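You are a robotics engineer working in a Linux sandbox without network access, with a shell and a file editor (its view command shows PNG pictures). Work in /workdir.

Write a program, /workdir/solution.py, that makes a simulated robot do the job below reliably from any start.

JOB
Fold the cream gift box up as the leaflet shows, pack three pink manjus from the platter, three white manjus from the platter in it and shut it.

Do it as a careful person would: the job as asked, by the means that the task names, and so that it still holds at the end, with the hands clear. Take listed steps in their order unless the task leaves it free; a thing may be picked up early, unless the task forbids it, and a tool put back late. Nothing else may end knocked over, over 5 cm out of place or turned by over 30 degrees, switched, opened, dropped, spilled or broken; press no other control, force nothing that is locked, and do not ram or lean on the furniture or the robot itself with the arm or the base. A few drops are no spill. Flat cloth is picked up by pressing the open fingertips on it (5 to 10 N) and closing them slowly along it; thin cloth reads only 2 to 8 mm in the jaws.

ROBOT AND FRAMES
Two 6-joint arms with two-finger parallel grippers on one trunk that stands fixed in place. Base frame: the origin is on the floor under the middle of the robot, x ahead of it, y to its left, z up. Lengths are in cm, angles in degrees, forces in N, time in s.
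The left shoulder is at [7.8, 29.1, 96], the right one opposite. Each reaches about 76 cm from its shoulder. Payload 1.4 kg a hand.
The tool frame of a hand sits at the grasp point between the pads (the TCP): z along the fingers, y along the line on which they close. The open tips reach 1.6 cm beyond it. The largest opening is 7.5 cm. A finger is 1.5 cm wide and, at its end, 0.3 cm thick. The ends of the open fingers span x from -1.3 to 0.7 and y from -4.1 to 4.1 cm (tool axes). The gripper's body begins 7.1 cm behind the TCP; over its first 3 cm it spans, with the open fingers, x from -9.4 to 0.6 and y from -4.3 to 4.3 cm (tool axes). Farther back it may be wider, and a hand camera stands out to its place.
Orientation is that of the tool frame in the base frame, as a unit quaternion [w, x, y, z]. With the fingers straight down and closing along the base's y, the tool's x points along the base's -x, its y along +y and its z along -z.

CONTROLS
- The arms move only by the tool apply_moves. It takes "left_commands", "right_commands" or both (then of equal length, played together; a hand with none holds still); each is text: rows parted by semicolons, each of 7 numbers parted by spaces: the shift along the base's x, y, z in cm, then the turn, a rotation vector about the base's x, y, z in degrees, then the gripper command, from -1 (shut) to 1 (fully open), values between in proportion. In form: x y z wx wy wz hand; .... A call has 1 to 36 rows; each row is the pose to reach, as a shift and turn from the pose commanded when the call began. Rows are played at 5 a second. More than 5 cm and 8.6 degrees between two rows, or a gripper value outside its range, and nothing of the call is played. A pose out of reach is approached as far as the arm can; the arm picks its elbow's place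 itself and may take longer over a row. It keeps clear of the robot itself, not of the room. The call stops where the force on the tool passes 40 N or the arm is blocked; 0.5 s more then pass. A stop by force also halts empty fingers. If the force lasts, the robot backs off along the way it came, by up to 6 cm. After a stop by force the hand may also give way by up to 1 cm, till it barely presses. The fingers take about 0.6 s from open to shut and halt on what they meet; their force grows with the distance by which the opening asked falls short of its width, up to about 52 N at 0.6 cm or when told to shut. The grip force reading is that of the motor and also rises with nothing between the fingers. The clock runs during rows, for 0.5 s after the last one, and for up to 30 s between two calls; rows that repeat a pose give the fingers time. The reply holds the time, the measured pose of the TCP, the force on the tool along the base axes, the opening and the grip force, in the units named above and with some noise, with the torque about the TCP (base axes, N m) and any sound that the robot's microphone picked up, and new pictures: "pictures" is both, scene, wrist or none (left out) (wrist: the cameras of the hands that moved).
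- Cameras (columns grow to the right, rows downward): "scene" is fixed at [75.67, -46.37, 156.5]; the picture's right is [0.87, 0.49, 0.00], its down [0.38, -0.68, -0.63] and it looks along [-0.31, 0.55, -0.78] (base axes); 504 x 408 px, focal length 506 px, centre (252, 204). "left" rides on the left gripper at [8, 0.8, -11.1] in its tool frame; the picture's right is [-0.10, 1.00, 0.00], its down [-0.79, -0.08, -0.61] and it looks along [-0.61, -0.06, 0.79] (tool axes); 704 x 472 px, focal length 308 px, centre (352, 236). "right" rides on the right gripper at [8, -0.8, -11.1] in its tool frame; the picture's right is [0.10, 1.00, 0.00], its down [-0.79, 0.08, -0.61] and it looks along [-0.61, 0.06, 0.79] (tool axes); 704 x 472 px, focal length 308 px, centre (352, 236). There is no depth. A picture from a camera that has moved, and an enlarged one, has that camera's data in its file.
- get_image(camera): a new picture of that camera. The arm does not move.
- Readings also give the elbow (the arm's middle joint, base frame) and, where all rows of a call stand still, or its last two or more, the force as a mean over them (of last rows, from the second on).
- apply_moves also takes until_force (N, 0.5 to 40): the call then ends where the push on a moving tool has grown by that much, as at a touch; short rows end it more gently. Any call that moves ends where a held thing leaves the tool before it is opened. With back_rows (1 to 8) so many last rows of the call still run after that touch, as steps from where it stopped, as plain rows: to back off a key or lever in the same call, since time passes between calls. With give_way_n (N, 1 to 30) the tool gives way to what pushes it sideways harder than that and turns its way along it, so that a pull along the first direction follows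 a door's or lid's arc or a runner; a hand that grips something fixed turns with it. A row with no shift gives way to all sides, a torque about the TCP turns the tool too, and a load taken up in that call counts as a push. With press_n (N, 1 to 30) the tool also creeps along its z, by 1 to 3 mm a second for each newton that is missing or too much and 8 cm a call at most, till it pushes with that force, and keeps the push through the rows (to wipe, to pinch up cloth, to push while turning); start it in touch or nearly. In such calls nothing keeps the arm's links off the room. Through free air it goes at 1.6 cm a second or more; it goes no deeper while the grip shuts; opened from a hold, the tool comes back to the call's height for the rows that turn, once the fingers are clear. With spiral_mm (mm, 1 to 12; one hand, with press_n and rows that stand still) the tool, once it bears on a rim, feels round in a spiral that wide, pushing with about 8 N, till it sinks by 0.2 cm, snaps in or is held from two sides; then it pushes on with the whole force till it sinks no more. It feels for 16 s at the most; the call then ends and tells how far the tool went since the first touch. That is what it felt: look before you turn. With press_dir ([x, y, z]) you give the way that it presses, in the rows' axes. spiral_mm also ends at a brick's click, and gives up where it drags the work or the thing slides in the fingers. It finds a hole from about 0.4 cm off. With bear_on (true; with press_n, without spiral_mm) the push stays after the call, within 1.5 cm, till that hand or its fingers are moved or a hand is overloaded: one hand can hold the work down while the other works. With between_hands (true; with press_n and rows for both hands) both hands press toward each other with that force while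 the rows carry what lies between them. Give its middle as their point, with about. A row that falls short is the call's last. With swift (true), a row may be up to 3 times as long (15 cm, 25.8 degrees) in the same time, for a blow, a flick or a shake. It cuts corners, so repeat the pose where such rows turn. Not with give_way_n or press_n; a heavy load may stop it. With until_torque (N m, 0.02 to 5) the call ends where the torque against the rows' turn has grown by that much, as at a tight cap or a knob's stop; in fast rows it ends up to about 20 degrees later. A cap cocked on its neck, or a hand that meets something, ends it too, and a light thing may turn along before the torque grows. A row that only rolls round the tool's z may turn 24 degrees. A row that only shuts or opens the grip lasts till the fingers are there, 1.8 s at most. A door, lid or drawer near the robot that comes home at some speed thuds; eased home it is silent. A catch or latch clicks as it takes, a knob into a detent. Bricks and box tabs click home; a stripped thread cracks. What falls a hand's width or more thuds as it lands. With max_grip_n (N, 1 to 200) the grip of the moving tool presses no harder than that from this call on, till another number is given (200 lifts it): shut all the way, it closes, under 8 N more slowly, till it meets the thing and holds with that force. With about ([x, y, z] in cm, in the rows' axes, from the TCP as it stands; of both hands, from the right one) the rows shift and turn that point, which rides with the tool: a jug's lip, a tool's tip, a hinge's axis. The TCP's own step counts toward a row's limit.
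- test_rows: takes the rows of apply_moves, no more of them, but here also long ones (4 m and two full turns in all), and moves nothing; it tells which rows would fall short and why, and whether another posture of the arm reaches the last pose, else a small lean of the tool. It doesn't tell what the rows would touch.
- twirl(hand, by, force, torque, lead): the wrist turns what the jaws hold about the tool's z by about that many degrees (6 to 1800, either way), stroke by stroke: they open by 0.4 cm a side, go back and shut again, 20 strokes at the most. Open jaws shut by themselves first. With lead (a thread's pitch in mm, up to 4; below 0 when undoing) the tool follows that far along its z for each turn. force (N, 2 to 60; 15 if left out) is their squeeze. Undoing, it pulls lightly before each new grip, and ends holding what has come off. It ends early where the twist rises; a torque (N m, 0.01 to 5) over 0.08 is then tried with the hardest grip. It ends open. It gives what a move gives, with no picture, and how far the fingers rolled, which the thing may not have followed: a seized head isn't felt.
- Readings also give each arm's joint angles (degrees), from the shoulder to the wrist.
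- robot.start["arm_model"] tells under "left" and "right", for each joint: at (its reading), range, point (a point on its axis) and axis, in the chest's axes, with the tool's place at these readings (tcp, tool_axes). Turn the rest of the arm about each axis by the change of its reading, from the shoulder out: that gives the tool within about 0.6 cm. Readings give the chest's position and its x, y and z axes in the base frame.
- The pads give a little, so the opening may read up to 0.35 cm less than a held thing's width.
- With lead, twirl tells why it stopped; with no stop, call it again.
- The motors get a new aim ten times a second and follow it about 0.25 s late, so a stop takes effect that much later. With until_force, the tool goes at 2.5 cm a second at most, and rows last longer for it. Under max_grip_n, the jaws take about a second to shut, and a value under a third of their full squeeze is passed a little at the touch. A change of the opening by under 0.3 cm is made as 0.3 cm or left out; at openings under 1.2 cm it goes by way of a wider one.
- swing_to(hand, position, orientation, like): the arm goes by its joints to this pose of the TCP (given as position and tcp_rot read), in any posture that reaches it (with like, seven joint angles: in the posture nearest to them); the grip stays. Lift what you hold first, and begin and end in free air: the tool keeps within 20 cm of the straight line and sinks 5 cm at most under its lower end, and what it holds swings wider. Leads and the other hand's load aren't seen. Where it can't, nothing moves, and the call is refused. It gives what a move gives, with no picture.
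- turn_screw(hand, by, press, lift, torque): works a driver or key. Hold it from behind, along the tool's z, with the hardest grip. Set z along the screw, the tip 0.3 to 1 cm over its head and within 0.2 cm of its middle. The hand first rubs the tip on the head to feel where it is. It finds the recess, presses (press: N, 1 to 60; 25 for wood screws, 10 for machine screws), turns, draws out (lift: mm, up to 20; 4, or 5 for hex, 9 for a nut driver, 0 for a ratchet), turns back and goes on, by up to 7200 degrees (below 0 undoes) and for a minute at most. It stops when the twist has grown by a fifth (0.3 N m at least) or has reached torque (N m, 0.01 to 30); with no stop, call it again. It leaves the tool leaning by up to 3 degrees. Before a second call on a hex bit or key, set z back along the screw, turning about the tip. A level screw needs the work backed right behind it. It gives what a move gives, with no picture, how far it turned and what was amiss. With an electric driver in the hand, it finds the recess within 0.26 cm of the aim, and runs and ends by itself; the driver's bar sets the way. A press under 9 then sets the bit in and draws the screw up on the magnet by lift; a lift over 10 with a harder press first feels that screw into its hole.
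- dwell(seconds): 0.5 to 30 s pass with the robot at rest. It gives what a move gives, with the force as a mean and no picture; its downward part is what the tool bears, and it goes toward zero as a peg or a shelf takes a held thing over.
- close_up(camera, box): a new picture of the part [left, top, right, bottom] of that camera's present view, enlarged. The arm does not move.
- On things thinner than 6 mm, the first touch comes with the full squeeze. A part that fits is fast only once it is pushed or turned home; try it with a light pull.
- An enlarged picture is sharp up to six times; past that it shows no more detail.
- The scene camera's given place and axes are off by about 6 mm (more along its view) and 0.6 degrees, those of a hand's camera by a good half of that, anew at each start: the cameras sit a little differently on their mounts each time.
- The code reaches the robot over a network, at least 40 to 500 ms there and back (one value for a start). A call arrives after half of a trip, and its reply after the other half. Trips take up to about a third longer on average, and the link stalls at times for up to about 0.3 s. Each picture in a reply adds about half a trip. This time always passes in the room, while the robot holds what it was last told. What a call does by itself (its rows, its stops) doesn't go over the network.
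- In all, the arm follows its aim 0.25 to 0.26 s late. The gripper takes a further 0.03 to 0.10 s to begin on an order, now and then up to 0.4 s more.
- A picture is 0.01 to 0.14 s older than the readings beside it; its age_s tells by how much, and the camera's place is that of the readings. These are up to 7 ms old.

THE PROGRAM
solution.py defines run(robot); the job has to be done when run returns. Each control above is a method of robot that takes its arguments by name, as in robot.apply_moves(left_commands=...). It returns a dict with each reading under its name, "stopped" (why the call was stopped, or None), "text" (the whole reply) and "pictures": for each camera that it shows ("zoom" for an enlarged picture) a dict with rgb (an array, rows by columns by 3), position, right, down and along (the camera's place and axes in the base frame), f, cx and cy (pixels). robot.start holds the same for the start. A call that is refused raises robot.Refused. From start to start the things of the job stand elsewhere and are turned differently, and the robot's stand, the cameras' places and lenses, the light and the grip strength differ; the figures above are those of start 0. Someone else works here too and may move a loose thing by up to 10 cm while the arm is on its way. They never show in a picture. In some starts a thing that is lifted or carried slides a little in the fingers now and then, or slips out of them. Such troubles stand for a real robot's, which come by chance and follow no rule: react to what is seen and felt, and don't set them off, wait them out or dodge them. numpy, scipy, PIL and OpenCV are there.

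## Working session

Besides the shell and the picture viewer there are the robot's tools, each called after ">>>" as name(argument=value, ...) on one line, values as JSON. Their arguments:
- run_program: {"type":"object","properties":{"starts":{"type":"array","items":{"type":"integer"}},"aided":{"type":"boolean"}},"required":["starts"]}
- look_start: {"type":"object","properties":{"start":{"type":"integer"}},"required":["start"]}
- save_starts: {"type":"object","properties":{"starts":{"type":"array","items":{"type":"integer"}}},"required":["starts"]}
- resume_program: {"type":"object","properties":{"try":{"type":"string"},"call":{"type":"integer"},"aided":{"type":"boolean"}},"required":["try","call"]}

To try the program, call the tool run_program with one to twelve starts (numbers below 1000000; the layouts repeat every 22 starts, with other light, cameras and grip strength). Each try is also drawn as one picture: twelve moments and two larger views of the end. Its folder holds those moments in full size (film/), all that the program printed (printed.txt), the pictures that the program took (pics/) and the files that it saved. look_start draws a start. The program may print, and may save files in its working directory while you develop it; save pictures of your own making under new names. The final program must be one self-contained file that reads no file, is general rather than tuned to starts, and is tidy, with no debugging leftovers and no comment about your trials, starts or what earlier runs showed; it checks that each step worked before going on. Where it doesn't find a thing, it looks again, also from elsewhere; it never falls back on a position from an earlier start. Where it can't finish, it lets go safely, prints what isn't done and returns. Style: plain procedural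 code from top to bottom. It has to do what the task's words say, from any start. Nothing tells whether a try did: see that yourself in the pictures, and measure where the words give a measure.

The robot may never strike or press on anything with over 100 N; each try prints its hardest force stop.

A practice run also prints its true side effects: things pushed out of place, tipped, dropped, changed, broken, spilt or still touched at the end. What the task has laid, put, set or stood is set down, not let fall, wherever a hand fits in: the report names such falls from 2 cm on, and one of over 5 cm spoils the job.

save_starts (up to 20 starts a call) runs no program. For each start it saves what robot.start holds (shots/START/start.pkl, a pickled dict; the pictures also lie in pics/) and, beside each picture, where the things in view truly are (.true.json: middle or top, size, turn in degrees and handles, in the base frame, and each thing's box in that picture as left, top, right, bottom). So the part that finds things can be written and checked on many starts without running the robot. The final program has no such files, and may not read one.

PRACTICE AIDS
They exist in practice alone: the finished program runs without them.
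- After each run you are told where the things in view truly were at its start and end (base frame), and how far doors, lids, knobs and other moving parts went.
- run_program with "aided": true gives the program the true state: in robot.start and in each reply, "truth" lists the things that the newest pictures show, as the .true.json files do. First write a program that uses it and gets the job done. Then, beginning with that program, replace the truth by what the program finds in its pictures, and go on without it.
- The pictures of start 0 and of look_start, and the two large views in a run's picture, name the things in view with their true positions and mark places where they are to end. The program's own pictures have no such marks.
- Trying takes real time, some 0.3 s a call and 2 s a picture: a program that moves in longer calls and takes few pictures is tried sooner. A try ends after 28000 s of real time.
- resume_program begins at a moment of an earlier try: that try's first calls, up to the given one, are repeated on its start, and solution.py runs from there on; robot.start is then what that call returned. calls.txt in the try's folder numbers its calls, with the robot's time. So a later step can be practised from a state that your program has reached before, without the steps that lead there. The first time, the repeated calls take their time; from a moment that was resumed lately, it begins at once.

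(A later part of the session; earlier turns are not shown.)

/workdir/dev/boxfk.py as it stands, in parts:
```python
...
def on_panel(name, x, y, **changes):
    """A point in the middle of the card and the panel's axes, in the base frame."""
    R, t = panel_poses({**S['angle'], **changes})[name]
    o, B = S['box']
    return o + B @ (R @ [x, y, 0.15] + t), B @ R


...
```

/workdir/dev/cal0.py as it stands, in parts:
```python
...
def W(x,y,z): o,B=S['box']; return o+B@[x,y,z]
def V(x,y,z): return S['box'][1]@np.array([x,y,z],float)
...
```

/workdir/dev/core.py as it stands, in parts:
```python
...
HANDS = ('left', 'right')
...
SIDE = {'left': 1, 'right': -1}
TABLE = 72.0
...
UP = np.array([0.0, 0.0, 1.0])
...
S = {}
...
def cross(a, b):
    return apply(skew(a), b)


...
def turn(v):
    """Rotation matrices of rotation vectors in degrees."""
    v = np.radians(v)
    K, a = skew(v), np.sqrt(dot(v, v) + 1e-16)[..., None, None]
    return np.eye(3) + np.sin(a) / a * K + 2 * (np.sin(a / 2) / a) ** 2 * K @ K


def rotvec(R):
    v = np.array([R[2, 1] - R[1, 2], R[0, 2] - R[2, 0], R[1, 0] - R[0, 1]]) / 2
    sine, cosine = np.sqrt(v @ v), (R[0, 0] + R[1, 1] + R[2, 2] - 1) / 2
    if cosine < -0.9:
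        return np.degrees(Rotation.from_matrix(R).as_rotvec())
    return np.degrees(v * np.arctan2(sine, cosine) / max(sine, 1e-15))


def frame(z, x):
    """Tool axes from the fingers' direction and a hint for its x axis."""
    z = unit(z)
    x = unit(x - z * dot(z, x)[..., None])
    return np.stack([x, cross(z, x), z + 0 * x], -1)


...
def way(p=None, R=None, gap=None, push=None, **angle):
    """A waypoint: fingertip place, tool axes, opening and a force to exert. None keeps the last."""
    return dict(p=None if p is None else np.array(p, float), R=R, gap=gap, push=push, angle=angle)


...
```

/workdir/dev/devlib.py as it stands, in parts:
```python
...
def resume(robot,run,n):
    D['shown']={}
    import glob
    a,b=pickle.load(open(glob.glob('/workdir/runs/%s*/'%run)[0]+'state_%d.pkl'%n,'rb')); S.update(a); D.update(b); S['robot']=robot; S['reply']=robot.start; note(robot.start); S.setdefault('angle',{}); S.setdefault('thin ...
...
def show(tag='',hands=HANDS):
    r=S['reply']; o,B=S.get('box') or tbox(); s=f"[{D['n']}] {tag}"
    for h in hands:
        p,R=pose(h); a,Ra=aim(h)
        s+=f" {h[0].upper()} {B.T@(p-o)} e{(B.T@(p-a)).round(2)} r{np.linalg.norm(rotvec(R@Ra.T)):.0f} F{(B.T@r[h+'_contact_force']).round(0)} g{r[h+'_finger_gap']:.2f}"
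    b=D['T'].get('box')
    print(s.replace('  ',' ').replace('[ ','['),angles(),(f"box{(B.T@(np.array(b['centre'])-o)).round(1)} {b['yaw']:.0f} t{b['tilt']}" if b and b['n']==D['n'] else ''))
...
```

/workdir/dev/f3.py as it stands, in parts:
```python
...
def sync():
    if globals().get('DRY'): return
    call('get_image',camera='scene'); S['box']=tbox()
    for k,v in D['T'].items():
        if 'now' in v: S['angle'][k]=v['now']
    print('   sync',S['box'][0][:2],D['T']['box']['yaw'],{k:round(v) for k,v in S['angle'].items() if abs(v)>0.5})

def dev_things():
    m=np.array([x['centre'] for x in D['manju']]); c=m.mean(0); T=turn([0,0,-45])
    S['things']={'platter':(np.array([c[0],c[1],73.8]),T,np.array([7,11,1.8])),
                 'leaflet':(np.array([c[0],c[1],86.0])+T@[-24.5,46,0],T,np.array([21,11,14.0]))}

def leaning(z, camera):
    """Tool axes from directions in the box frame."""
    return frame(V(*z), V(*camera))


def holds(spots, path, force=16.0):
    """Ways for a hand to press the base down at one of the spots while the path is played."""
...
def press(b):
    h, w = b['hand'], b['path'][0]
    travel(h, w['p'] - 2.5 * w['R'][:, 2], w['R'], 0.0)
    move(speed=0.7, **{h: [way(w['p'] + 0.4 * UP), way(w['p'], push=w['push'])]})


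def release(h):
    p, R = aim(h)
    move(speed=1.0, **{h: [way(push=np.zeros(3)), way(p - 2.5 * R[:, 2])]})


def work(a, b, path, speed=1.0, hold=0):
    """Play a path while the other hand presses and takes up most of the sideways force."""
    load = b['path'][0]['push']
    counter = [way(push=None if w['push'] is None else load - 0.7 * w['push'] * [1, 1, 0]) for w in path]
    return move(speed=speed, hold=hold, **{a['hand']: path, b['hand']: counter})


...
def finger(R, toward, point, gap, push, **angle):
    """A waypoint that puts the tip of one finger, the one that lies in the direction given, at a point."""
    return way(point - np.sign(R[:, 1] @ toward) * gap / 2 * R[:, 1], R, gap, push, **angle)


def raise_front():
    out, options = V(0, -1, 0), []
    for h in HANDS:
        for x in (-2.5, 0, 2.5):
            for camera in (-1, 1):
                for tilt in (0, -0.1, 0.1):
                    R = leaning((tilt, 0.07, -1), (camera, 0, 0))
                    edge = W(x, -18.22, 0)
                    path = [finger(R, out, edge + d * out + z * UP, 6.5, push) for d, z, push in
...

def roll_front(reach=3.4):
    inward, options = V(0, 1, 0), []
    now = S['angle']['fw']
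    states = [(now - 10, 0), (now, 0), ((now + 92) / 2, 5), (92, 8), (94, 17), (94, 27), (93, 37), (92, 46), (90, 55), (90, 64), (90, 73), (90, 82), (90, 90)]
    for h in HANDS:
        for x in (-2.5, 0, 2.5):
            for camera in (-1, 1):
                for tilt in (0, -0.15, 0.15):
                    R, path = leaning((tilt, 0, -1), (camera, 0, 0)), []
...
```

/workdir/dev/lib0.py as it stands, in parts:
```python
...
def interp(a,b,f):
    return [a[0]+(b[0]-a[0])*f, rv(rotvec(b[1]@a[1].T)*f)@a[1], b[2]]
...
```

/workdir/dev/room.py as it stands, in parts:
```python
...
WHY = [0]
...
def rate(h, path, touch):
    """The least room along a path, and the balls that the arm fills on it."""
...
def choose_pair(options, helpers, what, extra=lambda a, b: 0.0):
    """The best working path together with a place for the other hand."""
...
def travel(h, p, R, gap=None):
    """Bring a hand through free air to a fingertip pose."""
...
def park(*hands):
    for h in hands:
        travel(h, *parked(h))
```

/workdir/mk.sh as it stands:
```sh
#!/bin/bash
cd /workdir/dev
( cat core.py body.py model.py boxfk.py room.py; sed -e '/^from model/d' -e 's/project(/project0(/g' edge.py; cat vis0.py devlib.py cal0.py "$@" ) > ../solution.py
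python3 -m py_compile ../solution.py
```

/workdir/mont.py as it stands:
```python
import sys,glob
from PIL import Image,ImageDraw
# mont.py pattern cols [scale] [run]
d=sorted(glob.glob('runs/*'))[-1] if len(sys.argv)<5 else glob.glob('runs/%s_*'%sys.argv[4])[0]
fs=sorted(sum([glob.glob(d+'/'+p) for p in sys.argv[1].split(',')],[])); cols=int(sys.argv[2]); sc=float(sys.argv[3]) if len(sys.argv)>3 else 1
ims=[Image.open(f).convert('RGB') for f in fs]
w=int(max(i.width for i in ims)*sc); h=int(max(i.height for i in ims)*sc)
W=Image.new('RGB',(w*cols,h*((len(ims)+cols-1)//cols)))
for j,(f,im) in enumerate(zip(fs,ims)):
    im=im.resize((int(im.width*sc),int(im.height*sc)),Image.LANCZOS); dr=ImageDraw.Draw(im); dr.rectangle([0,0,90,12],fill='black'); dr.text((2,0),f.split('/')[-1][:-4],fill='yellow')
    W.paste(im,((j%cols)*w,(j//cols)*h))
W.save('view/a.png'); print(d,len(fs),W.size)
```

>>> resume_program(try="030_start0", call=59, aided=true)

```text
start 0: the program ran to its end; ended at 378 s after 59 calls; force stops 0; side effects: none; picture: runs/036_start0/film.png
truly, at the start (base frame, cm): cream gift box middle [40.8, 15.8, 72.1], turned -46.0 degrees; pink manju middle [63.1, 0.9, 74.2], turned -45.0 degrees; cream gift box inside top [40.9, 16.0, 72.3], turned -46.0 degrees; pink manju middle [57.6, -4.6, 74.2], turned -45.0 degrees; pink manju middle [52.1, -10.1, 74.2], turned -45.0 degrees; white manju middle [57.8, -15.8, 74.2], turned -45.0 degrees; white manju middle [63.3, -10.2, 74.2], turned -45.0 degrees; white manju middle [68.8, -4.7, 74.2], turned -45.0 degrees; cream gift box left front ear middle [24.6, 17.9, 72.1], turned to -0.0 degrees (shut 90.0, open 0.0); cream gift box front wall middle [33.4, 8.8, 72.1], turned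 to -0.0 degrees (shut 90.0, open 0.0); cream gift box wall top middle [31.3, 6.8, 72.1], turned to -0.0 degrees (shut 90.0, open 0.0); cream gift box left side middle [32.0, 25.0, 72.1], turned to 0.0 degrees (shut 90.0, open 0.0); cream gift box inner wall middle [29.3, 4.8, 72.1], turned to -0.0 degrees (shut 90.0, open 0.0); cream gift box right front ear middle [42.2, -0.4, 72.1], turned to -0.0 degrees (shut 90.0, open 0.0); cream gift box left back ear middle [39.3, 32.1, 72.1], turned to 0.0 degrees (shut 90.0, open 0.0); cream gift box back wall middle [48.2, 22.9, 72.1], turned to -0.0 degrees (shut 90.0, open 0.0)
truly, at the end (base frame, cm): cream gift box middle [41.2, 13.1, 72.2], turned -44.0 degrees; pink manju middle [63.1, 0.9, 74.2], turned -45.0 degrees; cream gift box inside top [41.4, 13.2, 72.3], turned -44.0 degrees; pink manju middle [57.6, -4.6, 74.2], turned -45.0 degrees; pink manju middle [52.1, -10.1, 74.2], turned -45.0 degrees; white manju middle [57.8, -15.8, 74.2], turned -45.0 degrees; white manju middle [63.3, -10.2, 74.2], turned -45.0 degrees; white manju middle [68.8, -4.7, 74.2], turned -45.0 degrees; cream gift box left lid wing middle [47.1, 35.7, 72.2], turned to 0.0 degrees (shut 90.0, open 0.0); cream gift box left back ear middle [40.1, 24.5, 75.7], turned to 88.3 degrees (shut 90.0, open 0.0); cream gift box left side middle [33.1, 21.0, 74.4], turned to 62.0 degrees (shut 90.0, open 0.0); cream gift box left front ear middle [29.5, 13.7, 75.8], turned to 81.5 degrees (shut 90.0, open 0.0); cream gift box inner wall middle [30.1, 1.7, 72.2], turned to -0.5 degrees (shut 90.0, open 0.0); cream gift box lid middle [55.2, 27.3, 72.2], turned to -0.0 degrees (shut 90.0, open 0.0); cream gift box back wall middle [48.4, 20.4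, 72.2], turned to 0.0 degrees (shut 90.0, open 0.0); cream gift box right front ear middle [41.9, 1.3, 75.7], turned to 77.3 degrees (shut 90.0, open 0.0)
truly, parts that move: cream gift box left front ear turns from 90 (shut) to 0 (open) degrees: -0 at the start, -1 to 156 on the way, 81.5 at the end; cream gift box front wall turns from 90 (shut) to 0 (open) degrees: -0 at the start, -0 to 4.6 on the way, 0.8 at the end; cream gift box wall top turns from 90 (shut) to 0 (open) degrees: -0 at the start, -0.5 to 4.4 on the way, -0.5 at the end; cream gift box left side turns from 90 (shut) to 0 (open) degrees: 0 at the start, 0 to 87.6 on the way, 62 at the end; cream gift box inner wall turns from 90 (shut) to 0 (open) degrees: -0 at the start, -0.5 to 3.9 on the way, -0.5 at the end; cream gift box right front ear turns from 90 (shut) to 0 (open) degrees: -0 at the start, -0.9 to 149.1 on the way, 77.3 at the end; cream gift box left back ear turns from 90 (shut) to 0 (open) degrees: 0 at the start, -1.1 to 168.9 on the way, 88.3 at the end; cream gift box back wall turns from 90 (shut) to 0 (open) degrees: -0 at the start, -0.7 to 0.1 on the way, 0 at the end
': 73, 'rbe': -1}
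 > fold the rfe r c5.2 platter2.4 p[ 14. -11.  5.] z[ 0.  0.2 -1. ] x[-1.  0.2 0. ] l c0.0 rs2.3 p[0. 4. 0.] z[ 0. 0. -1.] x[-0.9 -0.4 0. ] apart 2.2
[80] half R [6.47 -8.42 3.2 ] e[0.08 0.55 0.16] r1 F[1. -2. 1.] g0.00 rfe=80 rs=80 box[0.  0.  0.1] -44 t0
[81] over R [8.29 -4.47 3.17] e[0.52 -0.39 -0.17] r1 F[-0. -3. 1.] g0.00 rfe=149 rs=68 box[0.  0.  0.1] -44 t0
[82] back R [6.72 -10.3  6.53] e[-0.21 -0.03 0.07] r0 F[-0. 0. -0.] g0.00 rfe=77 box[0.  0.  0.1] -44 t0
   sync [41.2 13.1] -44.0 {'ls': 61, 'lfe': 82, 'rfe': 77, 'lbe': -1, 'rs': 68, 'rbe': -1}
 > fold the lbe l c2.7 table4.3 p[-14. 11.  5.] z[ 0.6 -0. -0.8] x[ 0.1 -1.  0.1] r c0.2 rs3.7 p[6. 0. 0.] z[ 0.  0.3 -1. ] x[-0. -1. -0.3] apart 3.1
[90] half L [-6.78 8.87 4.06] e[0.27 -0.01 0.24] r1 F[0. 2. 0.] g0.00 ls=75 lbe=78 box[0.  0.  0.1] -44 t0
[91] over L [-9.51 3.81 3.09] e[-0.67 0.06 -0.31] r2 F[-0. 1. 2.] g0.00 ls=61 lbe=169 box[0.  0.  0.1] -44 t0
[92] back L [-7.38 9.89 7.27] e[0.  0.03 0.08] r1 F[-1. 0. -2.] g0.00 lbe=88 box[0.  0.  0.1] -44 t0
   sync [41.2 13.1] -44.0 {'ls': 62, 'lfe': 82, 'rfe': 77, 'lbe': 88, 'rs': 68, 'rbe': -1}
 > fold the rbe l c8.8 platter3.4 p[15. 11. 5.] z[ 0.3 0.1 -0.9] x[-0.9 -0.1 -0.3] r c0.9 lfe2.4 p[ -0. -10.  0.] z[-0.  0.3 -1. ] x[ 1.  0.1 -0. ] apart 2.1
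[100] half L [6.96 9.3 3.55] e[0.13 -0.49 0.04] r1 F[5. 4. -0.] g0.00 rs=88 rbe=82 box[0.  0.  0.2] -44 t0
[101] over L [9.65 3.37 3.1 ] e[0.47 -0.11 0.02] r1 F[-3. -1. 0.] g0.00 rs=64 rbe=162 box[0.  0.  0.2] -44 t0
[102] back L [7.78 11.08 6.94] e[0.13 -0.09 0.11] r1 F[1. -0. -1.] g0.00 rbe=85 box[0.  0.  0.2] -44 t0
   sync [41.3 13.1] -44.0 {'ls': 62, 'lfe': 82, 'rfe': 77, 'lbe': 88, 'rs': 64, 'rbe': 85}
 > raise the front r c0.0 rfe1.8 p[ 0. -16.  3.] z[-0.  0.1 -1. ] x[-1. -0. 0.] l c1.2 rbe1.7 p[-0. 1. 0.] z[ 0.2 -0.5 -0.9] x[-0.4 -0.8 0.4] apart 2.7
[110] in R [-0.18 -14.46  0.25] e[-0.18 0.52 0.02] r2 F[1. -11.  6.] g6.60  box[-0.1 -0.1  0.1] -44 t0
[111] 5 R [-0.16 -14.25  1.92] e[-0.16 0.67 0.38] r2 F[1. -7. -0.] g6.60 fw=5 wt=4 iw=4 box[-0.1 -0.1  0.1] -44 t0
[112] 25 R [-0.27 -9.44 6.93] e[-0.27 3.87 1.33] r8 F[0. 3. -0.] g6.51 fw=1 wt=-0 iw=-0 box[-0.1 -0.1  0.1] -44 t0
[113] up R [-0.01 -1.45 10.25] e[-0.01 2.42 0.89] r6 F[0. -5. 0.] g6.51  box[-0.1 -0.1  0.1] -44 t0
[114] back R [0.21 -13.51 10.35] e[0.21 -0.05 -0.07] r0 F[-1. 1. -2.] g6.51  box[-0.1 -0.1  0.1] -44 t0
   sync [41.2 13.1] -44.0 {'ls': 62, 'lfe': 82, 'rfe': 77, 'lbe': 88, 'rs': 64, 'fw': 1, 'rbe': 85}
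```

```bash
cd /workdir; ls runs/036_start0 runs/036_start0/film; cat runs/036_start0/printed.txt | head -30
```

```text
runs/036_start0:
calls.txt
film
film.png
pics
printed.txt
solution.py
state_100.pkl
state_101.pkl
state_102.pkl
state_103.pkl
state_104.pkl
state_105.pkl
state_106.pkl
state_107.pkl
state_108.pkl
state_109.pkl
state_110.pkl
state_111.pkl
state_112.pkl
state_113.pkl
state_114.pkl
state_115.pkl
state_116.pkl
state_117.pkl
state_118.pkl
state_60.pkl
state_61.pkl
state_62.pkl
state_63.pkl
state_64.pkl
state_65.pkl
state_66.pkl
state_67.pkl
state_68.pkl
state_69.pkl
state_70.pkl
state_71.pkl
state_72.pkl
state_73.pkl
state_74.pkl
state_75.pkl
state_76.pkl
state_77.pkl
state_78.pkl
state_79.pkl
state_80.pkl
state_81.pkl
state_82.pkl
state_83.pkl
state_84.pkl
state_85.pkl
state_86.pkl
state_87.pkl
state_88.pkl
state_89.pkl
state_90.pkl
state_91.pkl
state_92.pkl
state_93.pkl
state_94.pkl
state_95.pkl
state_96.pkl
state_97.pkl
state_98.pkl
state_99.pkl

runs/036_start0/film:
00_163s.png
01_164s.png
02_179s.png
03_203s.png
04_220s.png
05_246s.png
06_254s.png
07_288s.png
08_310s.png
09_335s.png
10_373s.png
11_378s.png
   sync [38.6 13. ] -44.0 {'ls': 68, 'lfe': -1, 'rfe': -1, 'lbe': -1, 'rs': 73}
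 > carry l c0.3 table2.3 p[-12. -0.  7.] z[ 0.3 -0. -1. ] x[-0. -1. 0.] 
[62] grip L [-11.03  0.01  3.03] e[0.26 0.01 0.05] r1 F[0. 0. 1.] g0.22 lfe=-1 ls=73 lbe=-1 box[-0.1  0.2  0.2] -44 t0
[63] moved L [-11.24 -0.37  3.01] e[0.05 -0.37 -0.17] r1 F[-1. -1. 0.] g0.22  box[-0.3 -0.1  0.2] -44 t0
   sync [41.2 13.1] -44.0 {'ls': 73, 'lfe': -1, 'rfe': -1, 'lbe': -1, 'rs': 73}
 > fold the lfe l c6.6 robot0.4 p[-14. -11.  5.] z[ 0.4 -0.3 -0.9] x[-0.7 0.5 -0.5] r c0.2 rs3.8 p[ 6. -4. 0.] z[ 0.  0.3 -1. ] x[-0. -1. -0.3] apart 0.6
[70] half L [-6.79 -10.44  3. ] e[-0.12 -0.3 -0.14] r1 F[-2. -2. 1.] g0.00 lfe=63 ls=88 rs=73 box[0.  0.  0.1] -44 t0
[71] over L [-8.75 -4.66 2.98] e[-0.98 -0.57 -0.37] r3 F[-0. -2. 1.] g0.00 lfe=156 ls=61 box[0.  0.  0.1] -44 t0
[72] back L [-7.09 -10.74  6.77] e[0.15 0.08 0.21] r1 F[1. -0. -1.] g0.00 lfe=82 box[0.  0.  0.1] -44 t0
   sync [41.2 13.1] -44.0 {'ls': 61, 'lfe': 82, 'rfe': -1, 'lbe': -1, 'rs': 73, 'rbe': -1}
 > fold the rfe r c5.2 platter2.4 p[ 14. -11.  5.] z[ 0.  0.2 -1. ] x[-1.  0.2 0. ] l c0.0 rs2.3 p[0. 4. 0.] z[ 0. 0. -1.] x[-0.9 -0.4 0. ] apart 2.2
[80] half R [6.47 -8.42 3.2 ] e[0.08 0.55 0.16] r1 F[1. -2. 1.] g0.00 rfe=80 rs=80 box[0.  0.  0.1] -44 t0
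[81] over R [8.29 -4.47 3.17] e[0.52 -0.39 -0.17] r1 F[-0. -3. 1.] g0.00 rfe=149 rs=68 box[0.  0.  0.1] -44 t0
[82] back R [6.72 -10.3  6.53] e[-0.21 -0.03 0.07] r0 F[-0. 0. -0.] g0.00 rfe=77 box[0.  0.  0.1] -44 t0
   sync [41.2 13.1] -44.0 {'ls': 61, 'lfe': 82, 'rfe': 77, 'lbe': -1, 'rs': 68, 'rbe': -1}
 > fold the lbe l c2.7 table4.3 p[-14. 11.  5.] z[ 0.6 -0. -0.8] x[ 0.1 -1.  0.1] r c0.2 rs3.7 p[6. 0. 0.] z[ 0.  0.3 -1. ] x[-0. -1. -0.3] apart 3.1
[90] half L [-6.78 8.87 4.06] e[0.27 -0.01 0.24] r1 F[0. 2. 0.] g0.00 ls=75 lbe=78 box[0.  0.  0.1] -44 t0
[91] over L [-9.51 3.81 3.09] e[-0.67 0.06 -0.31] r2 F[-0. 1. 2.] g0.00 ls=61 lbe=169 box[0.  0.  0.1] -44 t0
[92] back L [-7.38 9.89 7.27] e[0.  0.03 0.08] r1 F[-1. 0. -2.] g0.00 lbe=88 box[0.  0.  0.1] -44 t0
   sync [41.2 13.1] -44.0 {'ls': 62, 'lfe': 82, 'rfe': 77, 'lbe': 88, 'rs': 68, 'rbe': -1}
 > fold the rbe l c8.8 platter3.4 p[15. 11. 5.] z[ 0.3 0.1 -0.9] x[-0.9 -0.1 -0.3] r c0.9 lfe2.4 p[ -0. -10.  0.] z[-0.  0.3 -1. ] x[ 1.  0.1 -0. ] apart 2.1
[100] half L [6.96 9.3 3.55] e[0.13 -0.49 0.04] r1 F[5. 4. -0.] g0.00 rs=88 rbe=82 box[0.  0.  0.2] -44 t0
[101] over L [9.65 3.37 3.1 ] e[0.47 -0.11 0.02] r1 F[-3. -1. 0.] g0.00 rs=64 rbe=162 box[0.  0.  0.2] -44 t0
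[102] back L [7.78 11.08 6.94] e[0.13 -0.09 0.11] r1 F[1. -0. -1.] g0.00 rbe=85 box[0.  0.  0.2] -44 t0
   sync [41.3 13.1] -44.0 {'ls': 62, 'lfe': 82, 'rfe': 77, 'lbe': 88, 'rs': 64, 'rbe': 85}
 > raise the front r c0.0 rfe1.8 p[ 0. -16.  3.] z[-0.  0.1 -1. ] x[-1. -0. 0.] l c1.2 rbe1.7 p[-0. 1. 0.] z[ 0.2 -0.5 -0.9] x[-0.4 -0.8 0.4] apart 2.7
[110] in R [-0.18 -14.46  0.25] e[-0.18 0.52 0.02] r2 F[1. -11.  6.] g6.60  box[-0.1 -0.1  0.1] -44 t0
[111] 5 R [-0.16 -14.25  1.92] e[-0.16 0.67 0.38] r2 F[1. -7. -0.] g6.60 fw=5 wt=4 iw=4 box[-0.1 -0.1  0.1] -44 t0
[112] 25 R [-0.27 -9.44 6.93] e[-0.27 3.87 1.33] r8 F[0. 3. -0.] g6.51 fw=1 wt=-0 iw=-0 box[-0.1 -0.1  0.1] -44 t0
[113] up R [-0.01 -1.45 10.25] e[-0.01 2.42 0.89] r6 F[0. -5. 0.] g6.51  box[-0.1 -0.1  0.1] -44 t0
```

View /workdir/runs/036_start0/film.png

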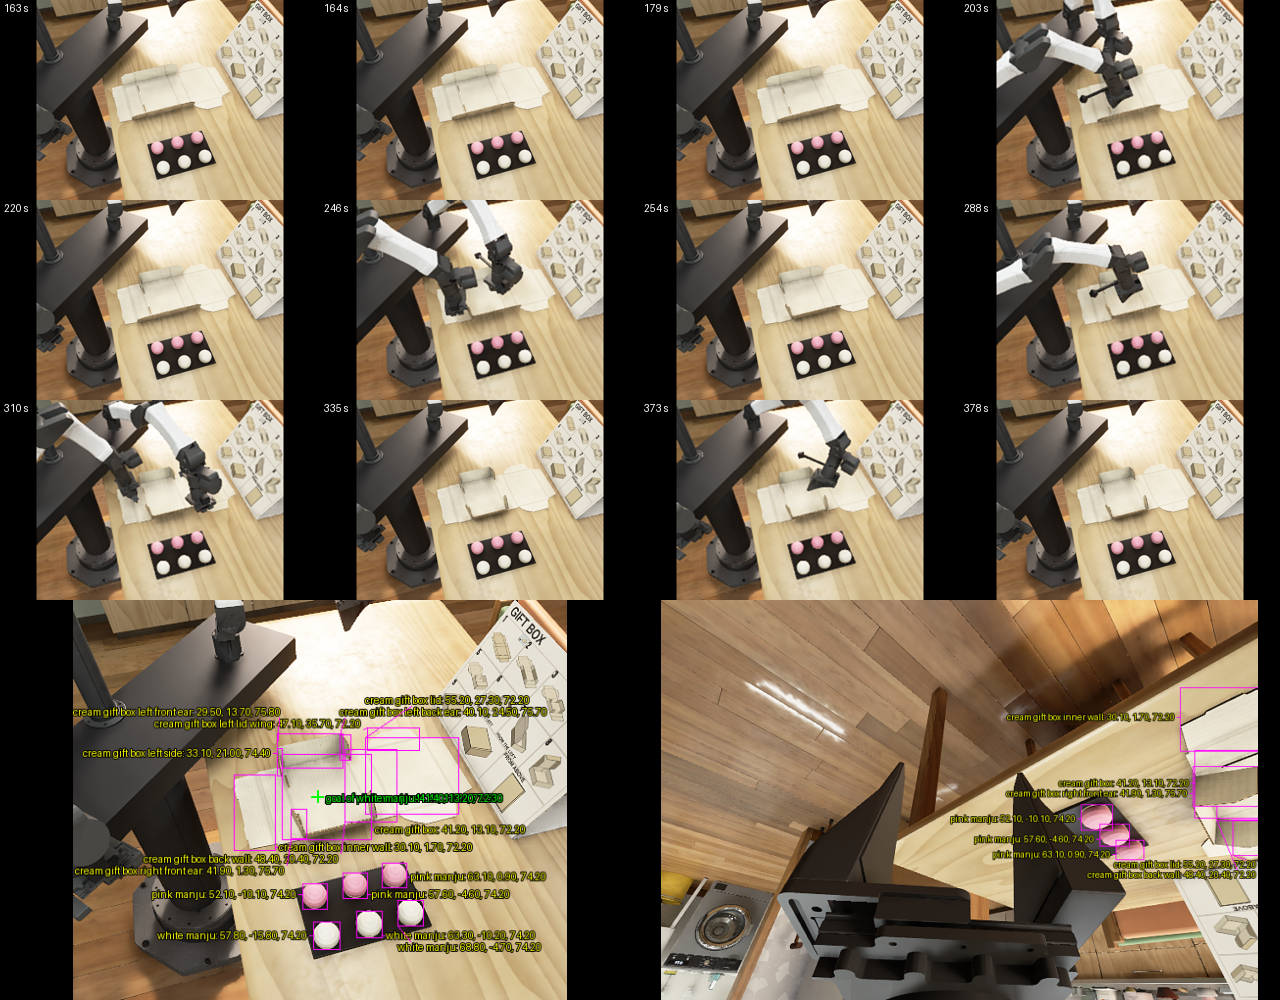

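```bash
cd /workdir; sed -n 100,118p runs/036_start0/calls.txt | cut -c1-100; cat dev/dry.py
cd dev; python3 - <<'E'
s=open('f3.py').read()
i=s.index('def raise_front'); j=s.index('def roll_front')
new='''def brush(name, x, y, outward, states, camera, follow, lift, squeeze=11.0):
    """Waypoints that raise a flat panel by the grip of one pad on its edge."""
    edge, P0 = on_panel(name, x, y)
    out = P0 @ [*outward, 0]
    R = frame(-UP - 0.07 * out, camera * cross(UP, out))
    path = [finger(R, out, edge + d * out + (z - 0.15) * UP, 6.5, -down * UP - inward * out)
            for d, z, down, inward in ((1.2, 2.5, 0, 0), (1.1, 0.5, 0, 0), (0.9, 0, 2.5, 0), (0, 0, 2.5, squeeze))]
    for state in states:
        edge, P = on_panel(name, x, y, **state)
        path.append(finger(turn(follow * rotvec(P @ P0.T)) @ R, out, edge - 0.15 * P[:, 2], 6.5,
                           P @ [-squeeze * outward[0], -squeeze * outward[1], lift], **state))
    return path + [way(path[-1]['p'] + 1.5 * out, path[-1]['R'], 6.5, np.zeros(3), **state)]


def lift_front():
    states = [dict(fw=a, wt=0.15 * a, iw=0.15 * a) for a in (1, 2.5, 5, 8, 12, 16, 20, 24, 28, 32, 36, 40)]
    options = [((SIDE[h] == sx) + (1 - follow), h, brush('iw', sx * 9.66, -16.5, (sx, 0), states, camera, follow, 1.5), ('table', 'iw', 'wt', 'fw'))
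               for h, sx, camera, follow in product(HANDS, (-1, 1), (-1, 1), (0.4, 0.6, 0.8))]
    a, b = choose_pair([o for o in options if o[1] == 'right'], holds([(x, y, abs(y + 6) / 6) for x in (-6, -3, 0) for y in (-6, -4, -1)], options[-1][2]), 'lift the front')
    h, path = a['hand'], a['path']
    press(b)
    travel(h, path[0]['p'], path[0]['R'], path[0]['gap'])
    work(a, b, path[1:4], 0.6); show('in', [h])
    work(a, b, path[4:-1], 1.5); show('up', [h])
    work(a, b, [path[-1], way(path[-1]['p'] + 5 * UP)]); show('off', [h])
    S['angle']['fw'] = 16
    release(b['hand'])
    park(h, b['hand'])


def raise_front():
    out, options, now = V(0, -1, 0), [], S['angle']['fw']
    for h in HANDS:
        for x in (-2.5, 0, 2.5):
            for camera in (-1, 1):
                for tilt in (0, -0.15, 0.15):
                    R = leaning((tilt, 0.2, -1), (camera, 0, 0))
                    edge = on_panel('iw', x, -18.22)[0]
                    low = edge - min(1.5, edge[2] - TABLE - 0.3) * UP
                    path = [finger(R, out, low + d * out + z * UP, 6.5, np.zeros(3)) for d, z in ((1.2, 4), (1.0, 0))]
                    for a in np.linspace(now, 88, 9):
                        bend = np.interp(a, [now, now + 30], [0, 12])
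                        state = dict(fw=a, wt=bend, iw=bend)
                        edge = on_panel('iw', x, -18.22, **state)[0]
                        path.append(finger(R, out, edge + 0.5 * out - np.interp(a, [now, 60], [1.5, 2.5]) * UP, 6.5, -3 * out, **state))
                    options.append((abs(x) / 12 + abs(tilt) * 5, h, path, ('table', 'iw', 'wt', 'fw')))
    a, b = choose_pair(options, holds([(x, y, max(0, y) / 5) for x in (-6, -3, 0, 3, 6) for y in (-1, 1.5, 4)], path), 'raise the front')
    h, path = a['hand'], a['path']
    press(b)
    travel(h, path[0]['p'], path[0]['R'], path[0]['gap'])
    work(a, b, path[1:6], 1.0); show('half', [h])
    work(a, b, path[6:], 1.0); show('up', [h])
    back = [dict(w, push=np.zeros(3)) for w in path[:3:-1]]
    work(a, b, back + [way(back[-1]['p'] + out + 4 * UP)]); show('back', [h])
    S['angle']['fw'] = 45
    release(b['hand'])
    park(h, b['hand'])


'''
open('f4.py','w').write(s[:i]+new+s[j:])
E
cat > e11.py <<'E'
def run(robot):
    resume(robot,'036',106); dev_things(); sync()
    lift_front(); sync()
    if S['angle']['fw']>6:
        raise_front(); sync()
        if S['angle']['fw']>20: roll_front(); sync()
E
cd ..; ./mk.sh f4.py e11.py; cd dev; OMP_NUM_THREADS=1 python3 dry.py
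```

```text
100 314.0 s apply_moves
101 317.0 s apply_moves
102 321.2 s apply_moves
103 323.6 s apply_moves
104 328.4 s apply_moves
105 334.7 s apply_moves
106 334.9 s get_image
107 342.2 s apply_moves
108 345.4 s apply_moves
109 349.8 s apply_moves
110 353.1 s apply_moves
111 355.5 s apply_moves
112 357.7 s apply_moves
113 361.5 s apply_moves
114 366.3 s apply_moves
115 369.3 s apply_moves
116 373.4 s apply_moves
117 377.9 s apply_moves
118 378.2 s get_image
"""dry run: python3 dry.py [start]  (solution.py with a perfect kinematic robot)"""
import sys,os,pickle,json,numpy as np,types
os.makedirs('/tmp/dry',exist_ok=True); os.chdir('/tmp/dry')
G={}; exec(compile(open('/workdir/solution.py').read(),'solution.py','exec'),G); S=G['S']
k=int(sys.argv[1]) if len(sys.argv)>1 else 0
st=pickle.load(open(f'/workdir/shots/{k}/start.pkl','rb'))
st['truth']=sum([json.load(open(f'/workdir/shots/{k}/pics/000_{c}.true.json'))['things'] for c in ('scene',)],[])
class Fake:
    start=st; Refused=RuntimeError
    def reply(s):
        r={a:b for a,b in st.items() if a not in('truth',)}; r['text']=''
        for h in G['HANDS']:
            q=S['aim'][h]; r[h+'_joint angles']=list(np.insert(q,2,0)); r[h+'_finger_gap']=S['grip'][h]
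        return r
    def __getattr__(s,n): return lambda **k: s.reply()
if '-v' not in sys.argv: G['show']=lambda *a,**k:None
G['DRY']=True; G['zoom']=G['wzoom']=lambda *a,**k:None
G['run'](Fake()); print('dry ok',G['D']['n'])Traceback (most recent call last):
  File "/workdir/dev/dry.py", line 18, in <module>
    G['run'](Fake()); print('dry ok',G['D']['n'])
    ~~~~~~~~^^^^^^^^
  File "solution.py", line 959, in run
    lift_front(); sync()
    ~~~~~~~~~~^^
  File "solution.py", line 882, in lift_front
    a, b = choose_pair([o for o in options if o[1] == 'right'], holds([(x, y, abs(y + 6) / 6) for x in (-6, -3, 0) for y in (-6, -4, -1)], options[-1][2]), 'lift the front')
           ~~~~~~~~~~~^^^^^^^^^^^^^^^^^^^^^^^^^^^^^^^^^^^^^^^^^^^^^^^^^^^^^^^^^^^^^^^^^^^^^^^^^^^^^^^^^^^^^^^^^^^^^^^^^^^^^^^^^^^^^^^^^^^^^^^^^^^^^^^^^^^^^^^^^^^^^^^^^^^^^^^
  File "solution.py", line 462, in choose_pair
    raise Trouble('no room to ' + what)
Trouble: no room to lift the front
```

```bash
cd /workdir/dev; python3 - <<'E'
s=open('f4.py').read()
s=s.replace("    a, b = choose_pair([o for o in options if o[1] == 'right'],","    for o in options: WHY[0]=None; print(o[:2], V(1,0,0)@(o[2][0]['p']-W(0,0,0))>0, V(0,1,0)@o[2][0]['R'][:,0]>0, round(rate(*o[1:])[0],1), WHY[0])\n    a, b = choose_pair([o for o in options if o[1] == 'right'],")
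s=s.replace("(0.4, 0.6, 0.8))]","(0, 0.3, 0.6))]")
open('f4.py','w').write(s)
E
cd ..; ./mk.sh f4.py e11.py; cd dev; OMP_NUM_THREADS=1 python3 dry.py 2>&1 | cut -c1-200
```

```text
(1, 'left') False True -3.1 (np.float64(-3.065667215797712), 'robot')
(0.7, 'left') False True -3.1 (np.float64(-3.065667215797712), 'robot')
(0.4, 'left') False True -3.1 (np.float64(-3.065667215797712), 'robot')
(1, 'left') False False -1.3 (np.float64(-1.3485504720048325), 'robot')
(0.7, 'left') False False -1.3 (np.float64(-1.3485504720048325), 'robot')
(0.4, 'left') False False -1.3 (np.float64(-1.3485504720048325), 'robot')
(2, 'left') True False 1.2 (np.float64(1.1799721529682703), 'rfe')
(1.7, 'left') True False 1.2 (np.float64(1.1799721529682703), 'rfe')
(1.4, 'left') True False 0.8 (np.float64(0.8430421220601602), 'rfe')
(2, 'left') True True 2.7 (np.float64(2.742587714492662), 'robot')
(1.7, 'left') True True 2.7 (np.float64(2.742587714492662), 'robot')
(1.4, 'left') True True 2.7 (np.float64(2.742587714492662), 'robot')
(2, 'right') False True -99.0 None
(1.7, 'right') False True -99.0 None
(1.4, 'right') False True -99.0 None
(2, 'right') False False -1.6 (np.float64(-1.5994673276236306), 'robot')
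(1.7, 'right') False False -99.0 None
(1.4, 'right') False False -99.0 None
(1, 'right') True False 1.5 (np.float64(1.5043411236339321), 'rfe')
(0.7, 'right') True False -99.0 None
(0.4, 'right') True False -99.0 None
(1, 'right') True True -99.0 None
(0.7, 'right') True True -99.0 None
(0.4, 'right') True True -99.0 None
 > lift the front r c1.0 rfe1.5 p[ 8. -16.  3.] z[-0.1 -0. -1. ] x[-0. -1. 0.] l c0.9 lbe2.1 p[-3. -6. 0.] z[ 0.1 -0.5 -0.9] x[-0.6 -0.7 0.4] apart 2.8
 > raise the front r c0.2 rfe2.6 p[ 2. -16.  6.] z[-0.  0.2 -1. ] x[-1. -0. 0.] l c0.8 lbe1.6 p[-6. -1. 0.] z[ 0.5 -0.1 -0.9] x[-0.8 -0.4 -0.4] apart 2.2
 > roll the front r c0.0 base1.0 p[ 0. -17.  5.] z[ 0. 0. -1.] x[-1. -0. 0.] l c0.7 rbe1.1 p[-3. 3. 0.] z[ 0.1 -0.2 -1. ] x[-0.9 -0.4 0. ] apart 1.5
dry ok 142
```

```bash
cd /workdir/dev; python3 - <<'E'
s=open('f4.py').read()
import re
s=re.sub(r"    for o in options: WHY.*\n","",s)
s=s.replace("""    for state in states:
        edge, P = on_panel(name, x, y, **state)
        path.append(finger(turn(follow * rotvec(P @ P0.T)) @ R, out,""","""    for i, state in enumerate(states):
        edge, P = on_panel(name, x, y, **state)
        path.append(finger(turn(follow * rotvec(P @ P0.T)) @ turn(lean * i / len(states) * cross(UP, out)) @ R, out,""")
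s=s.replace("camera, follow, lift, squeeze=11.0","camera, follow, lean, lift, squeeze=11.0").replace("states, camera, follow, 1.5)","states, camera, follow, 10, 1.5)")
s=s.replace("    work(a, b, path[4:-1], 1.5); show('up', [h])","    print(V(1,0,0)@path[4]['R'][:,2],V(1,0,0)@path[-1]['R'][:,2]); work(a, b, path[4:-1], 1.5); show('up', [h])")
open('f4.py','w').write(s)
E
cd ..; ./mk.sh f4.py e11.py; cd dev; OMP_NUM_THREADS=1 python3 dry.py 2>&1 | cut -c1-200
```

```text
 > lift the front r c1.0 rfe1.5 p[ 8. -16.  3.] z[-0.1 -0. -1. ] x[-0. -1. 0.] l c0.6 lfe1.9 p[-6. -6. 0.] z[ 0.3 0.1 -1. ] x[ 0.2 -1. -0. ] apart 1.2
-0.06982912769991387 -0.227855342576951
 > raise the front r c0.2 rfe2.6 p[ 2. -16.  6.] z[-0.  0.2 -1. ] x[-1. -0. 0.] l c0.8 lbe1.6 p[-6. -1. 0.] z[ 0.5 -0.1 -0.9] x[-0.8 -0.4 -0.4] apart 2.2
 > roll the front r c0.0 base1.0 p[ 0. -17.  5.] z[ 0. 0. -1.] x[-1. -0. 0.] l c0.7 rbe1.1 p[-3. 3. 0.] z[ 0.1 -0.2 -1. ] x[-0.9 -0.4 0. ] apart 1.5
dry ok 142
```

>>> resume_program(try="036_start0", call=106, aided=true)

```text
start 0: the program ran to its end; ended at 457 s after 45 calls; force stops 0; side effects: none; picture: runs/037_start0/film.png
truly, at the start (base frame, cm): cream gift box middle [40.8, 15.8, 72.1], turned -46.0 degrees; pink manju middle [63.1, 0.9, 74.2], turned -45.0 degrees; cream gift box inside top [40.9, 16.0, 72.3], turned -46.0 degrees; pink manju middle [57.6, -4.6, 74.2], turned -45.0 degrees; pink manju middle [52.1, -10.1, 74.2], turned -45.0 degrees; white manju middle [57.8, -15.8, 74.2], turned -45.0 degrees; white manju middle [63.3, -10.2, 74.2], turned -45.0 degrees; white manju middle [68.8, -4.7, 74.2], turned -45.0 degrees; cream gift box left front ear middle [24.6, 17.9, 72.1], turned to -0.0 degrees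 (shut 90.0, open 0.0); cream gift box front wall middle [33.4, 8.8, 72.1], turned to -0.0 degrees (shut 90.0, open 0.0); cream gift box wall top middle [31.3, 6.8, 72.1], turned to -0.0 degrees (shut 90.0, open 0.0); cream gift box left side middle [32.0, 25.0, 72.1], turned to 0.0 degrees (shut 90.0, open 0.0); cream gift box inner wall middle [29.3, 4.8, 72.1], turned to -0.0 degrees (shut 90.0, open 0.0); cream gift box right front ear middle [42.2, -0.4, 72.1], turned to -0.0 degrees (shut 90.0, open 0.0); cream gift box left back ear middle [39.3, 32.1, 72.1], turned to 0.0 degrees (shut 90.0, open 0.0); cream gift box back wall middle [48.2, 22.9, 72.1], turned to -0.0 degrees (shut 90.0, open 0.0)
truly, at the end (base frame, cm): cream gift box middle [41.7, 11.3, 72.2], turned -56.0 degrees; pink manju middle [63.1, 0.9, 74.2], turned -45.0 degrees; cream gift box inside top [41.9, 11.4, 72.3], turned -56.0 degrees; pink manju middle [57.6, -4.6, 74.2], turned -45.0 degrees; pink manju middle [52.1, -10.1, 74.2], turned -45.0 degrees; white manju middle [57.8, -15.8, 74.2], turned -45.0 degrees; white manju middle [63.3, -10.2, 74.2], turned -45.0 degrees; white manju middle [68.8, -4.7, 74.2], turned -45.0 degrees; cream gift box left side middle [35.3, 20.9, 74.3], turned to 57.3 degrees (shut 90.0, open 0.0); cream gift box left back ear middle [42.8, 23.0, 75.8], turned to 88.2 degrees (shut 90.0, open 0.0); cream gift box left lid wing middle [52.0, 32.3, 72.2], turned to 0.0 degrees (shut 90.0, open 0.0); cream gift box left front ear middle [30.6, 14.7, 75.9], turned to 90.9 degrees (shut 90.0, open 0.0); cream gift box right front ear middle [40.8, -0.2, 75.9], turned to 91.6 degrees (shut 90.0, open 0.0); cream gift box inner wall middle [34.6, 6.5,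 80.0], turned to 1.4 degrees (shut 90.0, open 0.0); cream gift box wall top middle [33.9, 6.1, 77.3], turned to 35.9 degrees (shut 90.0, open 0.0); cream gift box back wall middle [50.2, 17.0, 72.2], turned to -0.0 degrees (shut 90.0, open 0.0)
truly, parts that move: cream gift box left front ear turns from 90 (shut) to 0 (open) degrees: -0 at the start, -1 to 156 on the way, 90.9 at the end; cream gift box front wall turns from 90 (shut) to 0 (open) degrees: -0 at the start, -0 to 118 on the way, 69.2 at the end; cream gift box wall top turns from 90 (shut) to 0 (open) degrees: -0 at the start, -0 to 69.4 on the way, 35.9 at the end; cream gift box left side turns from 90 (shut) to 0 (open) degrees: 0 at the start, 0 to 87.6 on the way, 57.3 at the end; cream gift box inner wall turns from 90 (shut) to 0 (open) degrees: -0 at the start, -0 to 13.4 on the way, 1.4 at the end; cream gift box right front ear turns from 90 (shut) to 0 (open) degrees: -0 at the start, -0.9 to 155.2 on the way, 91.6 at the end; cream gift box left back ear turns from 90 (shut) to 0 (open) degrees: 0 at the start, -1.1 to 168.9 on the way, 88.2 at the end; cream gift box back wall turns from 90 (shut) to 0 (open) degrees: -0 at the start, -0.7 to 0.1 on the way, -0 at the end
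': 64, 'fw': 16, 'rbe': 85}
 > raise the front r c0.2 rfe2.6 p[ 3. -16.  6.] z[ 0.  0.2 -1. ] x[-1. 0. 0.] l c0.8 iw1.8 p[-6. -1. 0.] z[ 0.5 0. -0.9] x[-0.7 -0.6 -0.4] apart 1.8
[121] half R [2.32 -11.32  7.18] e[-0.18 -0.19 0.15] r0 F[-0. -5. 2.] g6.56 fw=40 wt=6 iw=6 box[0.  0.  0.1] -57 t0
[122] up R [2.15 -2.58 8.96] e[-0.35 0.66 0.46] r2 F[1. -6. -0.] g6.53 lfe=106 fw=97 ls=62 rfe=106 box[0.  0.  0.1] -57 t0
[123] back R [2.53 -13.75  9.91] e[0.03 0.12 0.14] r0 F[-1. -0. -1.] g6.51 lfe=82 fw=47 wt=1 iw=1 rfe=77 box[0.  0.  0.1] -57 t0
   sync [41.1 11.2] -57.0 {'ls': 62, 'lfe': 82, 'rfe': 77, 'lbe': 88, 'iw': 1, 'rs': 64, 'fw': 47, 'wt': 1, 'rbe': 85}
 > roll the front r c0.2 base1.1 p[ 2. -17.  5.] z[ 0. 0. -1.] x[-1. 0. 0.] l c0.4 lbe1.6 p[-3. 2. 0.] z[ 0.1 -0.2 -1. ] x[-0.8 -0.5 -0. ] apart 1.7
[131] 92 R [2.33 -6.88 9.11] e[-0.17 0.75 -0.1 ] r2 F[0. -8. 0.] g1.96 lfe=105 fw=97 wt=6 iw=5 rfe=106 box[0.  0.  0.1] -57 t0
[132] (94, 17) R [2.43 -5.79 8.56] e[-0.07 1.16 -0.09] r2 F[0. -5. 3.] g3.26 lfe=122 fw=102 wt=13 iw=11 rfe=124 box[0.  0.  0.1] -57 t0
[134] (94, 27) R [2.35 -4.97 7.83] e[-0.15 1.51 0.08] r3 F[-0. -2. 4.] g4.27 lfe=145 fw=110 wt=16 ls=60 iw=13 rfe=147 box[0.  0.  0.1] -57 t0
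[135] (93, 37) R [2.43 -4.48 6.85] e[-0.08 1.76 0.17] r4 F[-0. -1. 5.] g4.66 lfe=146 fw=111 wt=28 ls=58 box[0.  0.  0.1] -57 t0
[137] (92, 46) R [2.48 -4.47 5.54] e[-0.02 1.61 -0.08] r3 F[-0. 1. 6.] g4.99 lfe=145 wt=46 ls=57 rfe=145 box[0.  0.  0.1] -57 t0
[138] (90, 55) R [2.32 -4.15 4.57] e[-0.19 1.87 -0.05] r4 F[1. -1. 7.] g4.40 lfe=153 fw=112 wt=57 rfe=153 box[0.  0.  0.1] -57 t0
[140] (90, 64) R [2.52 -4.06 4.44] e[0.02 1.97 0.87] r4 F[-0. 1. 8.] g3.65 fw=113 wt=62 ls=56 iw=11 box[0.  0.  0.1] -57 t0
[141] (90, 73) R [2.35 -4.27 4.25] e[-0.16 2.11 1.53] r4 F[1. 2. 9.] g2.90 lfe=154 fw=115 wt=65 ls=54 iw=9 rfe=154 box[0.  0.  0.1] -57 t0
[143] (90, 82) R [2.3 -4.54 4.31] e[-0.2  2.3  2.19] r5 F[1. 2. 8.] g2.07 fw=117 wt=69 ls=51 iw=7 box[0.  0.  0.1] -57 t0
[144] (90, 90) R [2.23 -4.71 4.7 ] e[-0.27 2.6  2.85] r6 F[0. 2. 6.] g0.92 lfe=152 fw=118 wt=56 ls=50 iw=1 box[-0.   0.1  0.1] -57 t0
[146] squeeze R [2.22 -4.45 4.76] e[-0.28 2.85 2.91] r6 F[2. 2. 7.] g0.00 lfe=150 wt=53 rfe=151 box[-0.   0.1  0.1] -57 t0
[147] off R [2.45 -7.77 7.91] e[-0.05 -0.46 0.05] r1 F[0. -0. -1.] g2.99 lfe=97 fw=86 wt=38 ls=57 rfe=97 box[-0.   0.1  0.1] -57 t0
   sync [41.7 11.3] -56.0 {'ls': 57, 'lfe': 91, 'rfe': 92, 'lbe': 88, 'iw': 1, 'rs': 64, 'fw': 69, 'wt': 36, 'rbe': 85}
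```

```bash
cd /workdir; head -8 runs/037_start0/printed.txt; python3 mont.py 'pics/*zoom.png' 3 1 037
```

```text
   sync [41.3 13.1] -44.0 {'ls': 62, 'lfe': 82, 'rfe': 77, 'lbe': 88, 'rs': 64, 'rbe': 85}
 > lift the front r c1.0 rfe1.3 p[ 8. -16.  3.] z[-0.1 -0. -1. ] x[-0. -1. 0.] l c0.6 lfe1.9 p[-6. -6. 0.] z[ 0.3 0.1 -1. ] x[ 0.2 -1. -0. ] apart 1.2
[111] in R [5.96 -16.64  0.27] e[-0.46 -0.14 0.04] r2 F[12. 1. 6.] g6.62 lfe=78 box[ 0.1 -0.1  0.1] -45 t0
-0.06982912769991387 -0.227855342576951
[112] up R [4.22 -16.87  7.24] e[-2.28 -2.83 0.26] r8 F[7. -7. 0.] g6.60 lfe=67 fw=44 wt=6 iw=4 box[ 1.2 -1.5  0.2] -57 t0
[113] off R [7.8 -13.97 11.82] e[-0.2  0.06 -0.16] r1 F[0. 1. -2.] g6.51 fw=16 wt=0 iw=1 box[ 1.2 -1.5  0.1] -57 t0
   sync [41.1 11.2] -57.0 {'ls': 62, 'lfe': 67, 'rfe': 77, 'lbe': 88, 'iw': 1, 'rs': 64, 'fw': 16, 'rbe': 85}
 > raise the front r c0.2 rfe2.6 p[ 3. -16.  6.] z[ 0.  0.2 -1. ] x[-1. 0. 0.] l c0.8 iw1.8 p[-6. -1. 0.] z[ 0.5 0. -0.9] x[-0.7 -0.6 -0.4] apart 1.8
runs/037_start0 5 (1512, 816)
```

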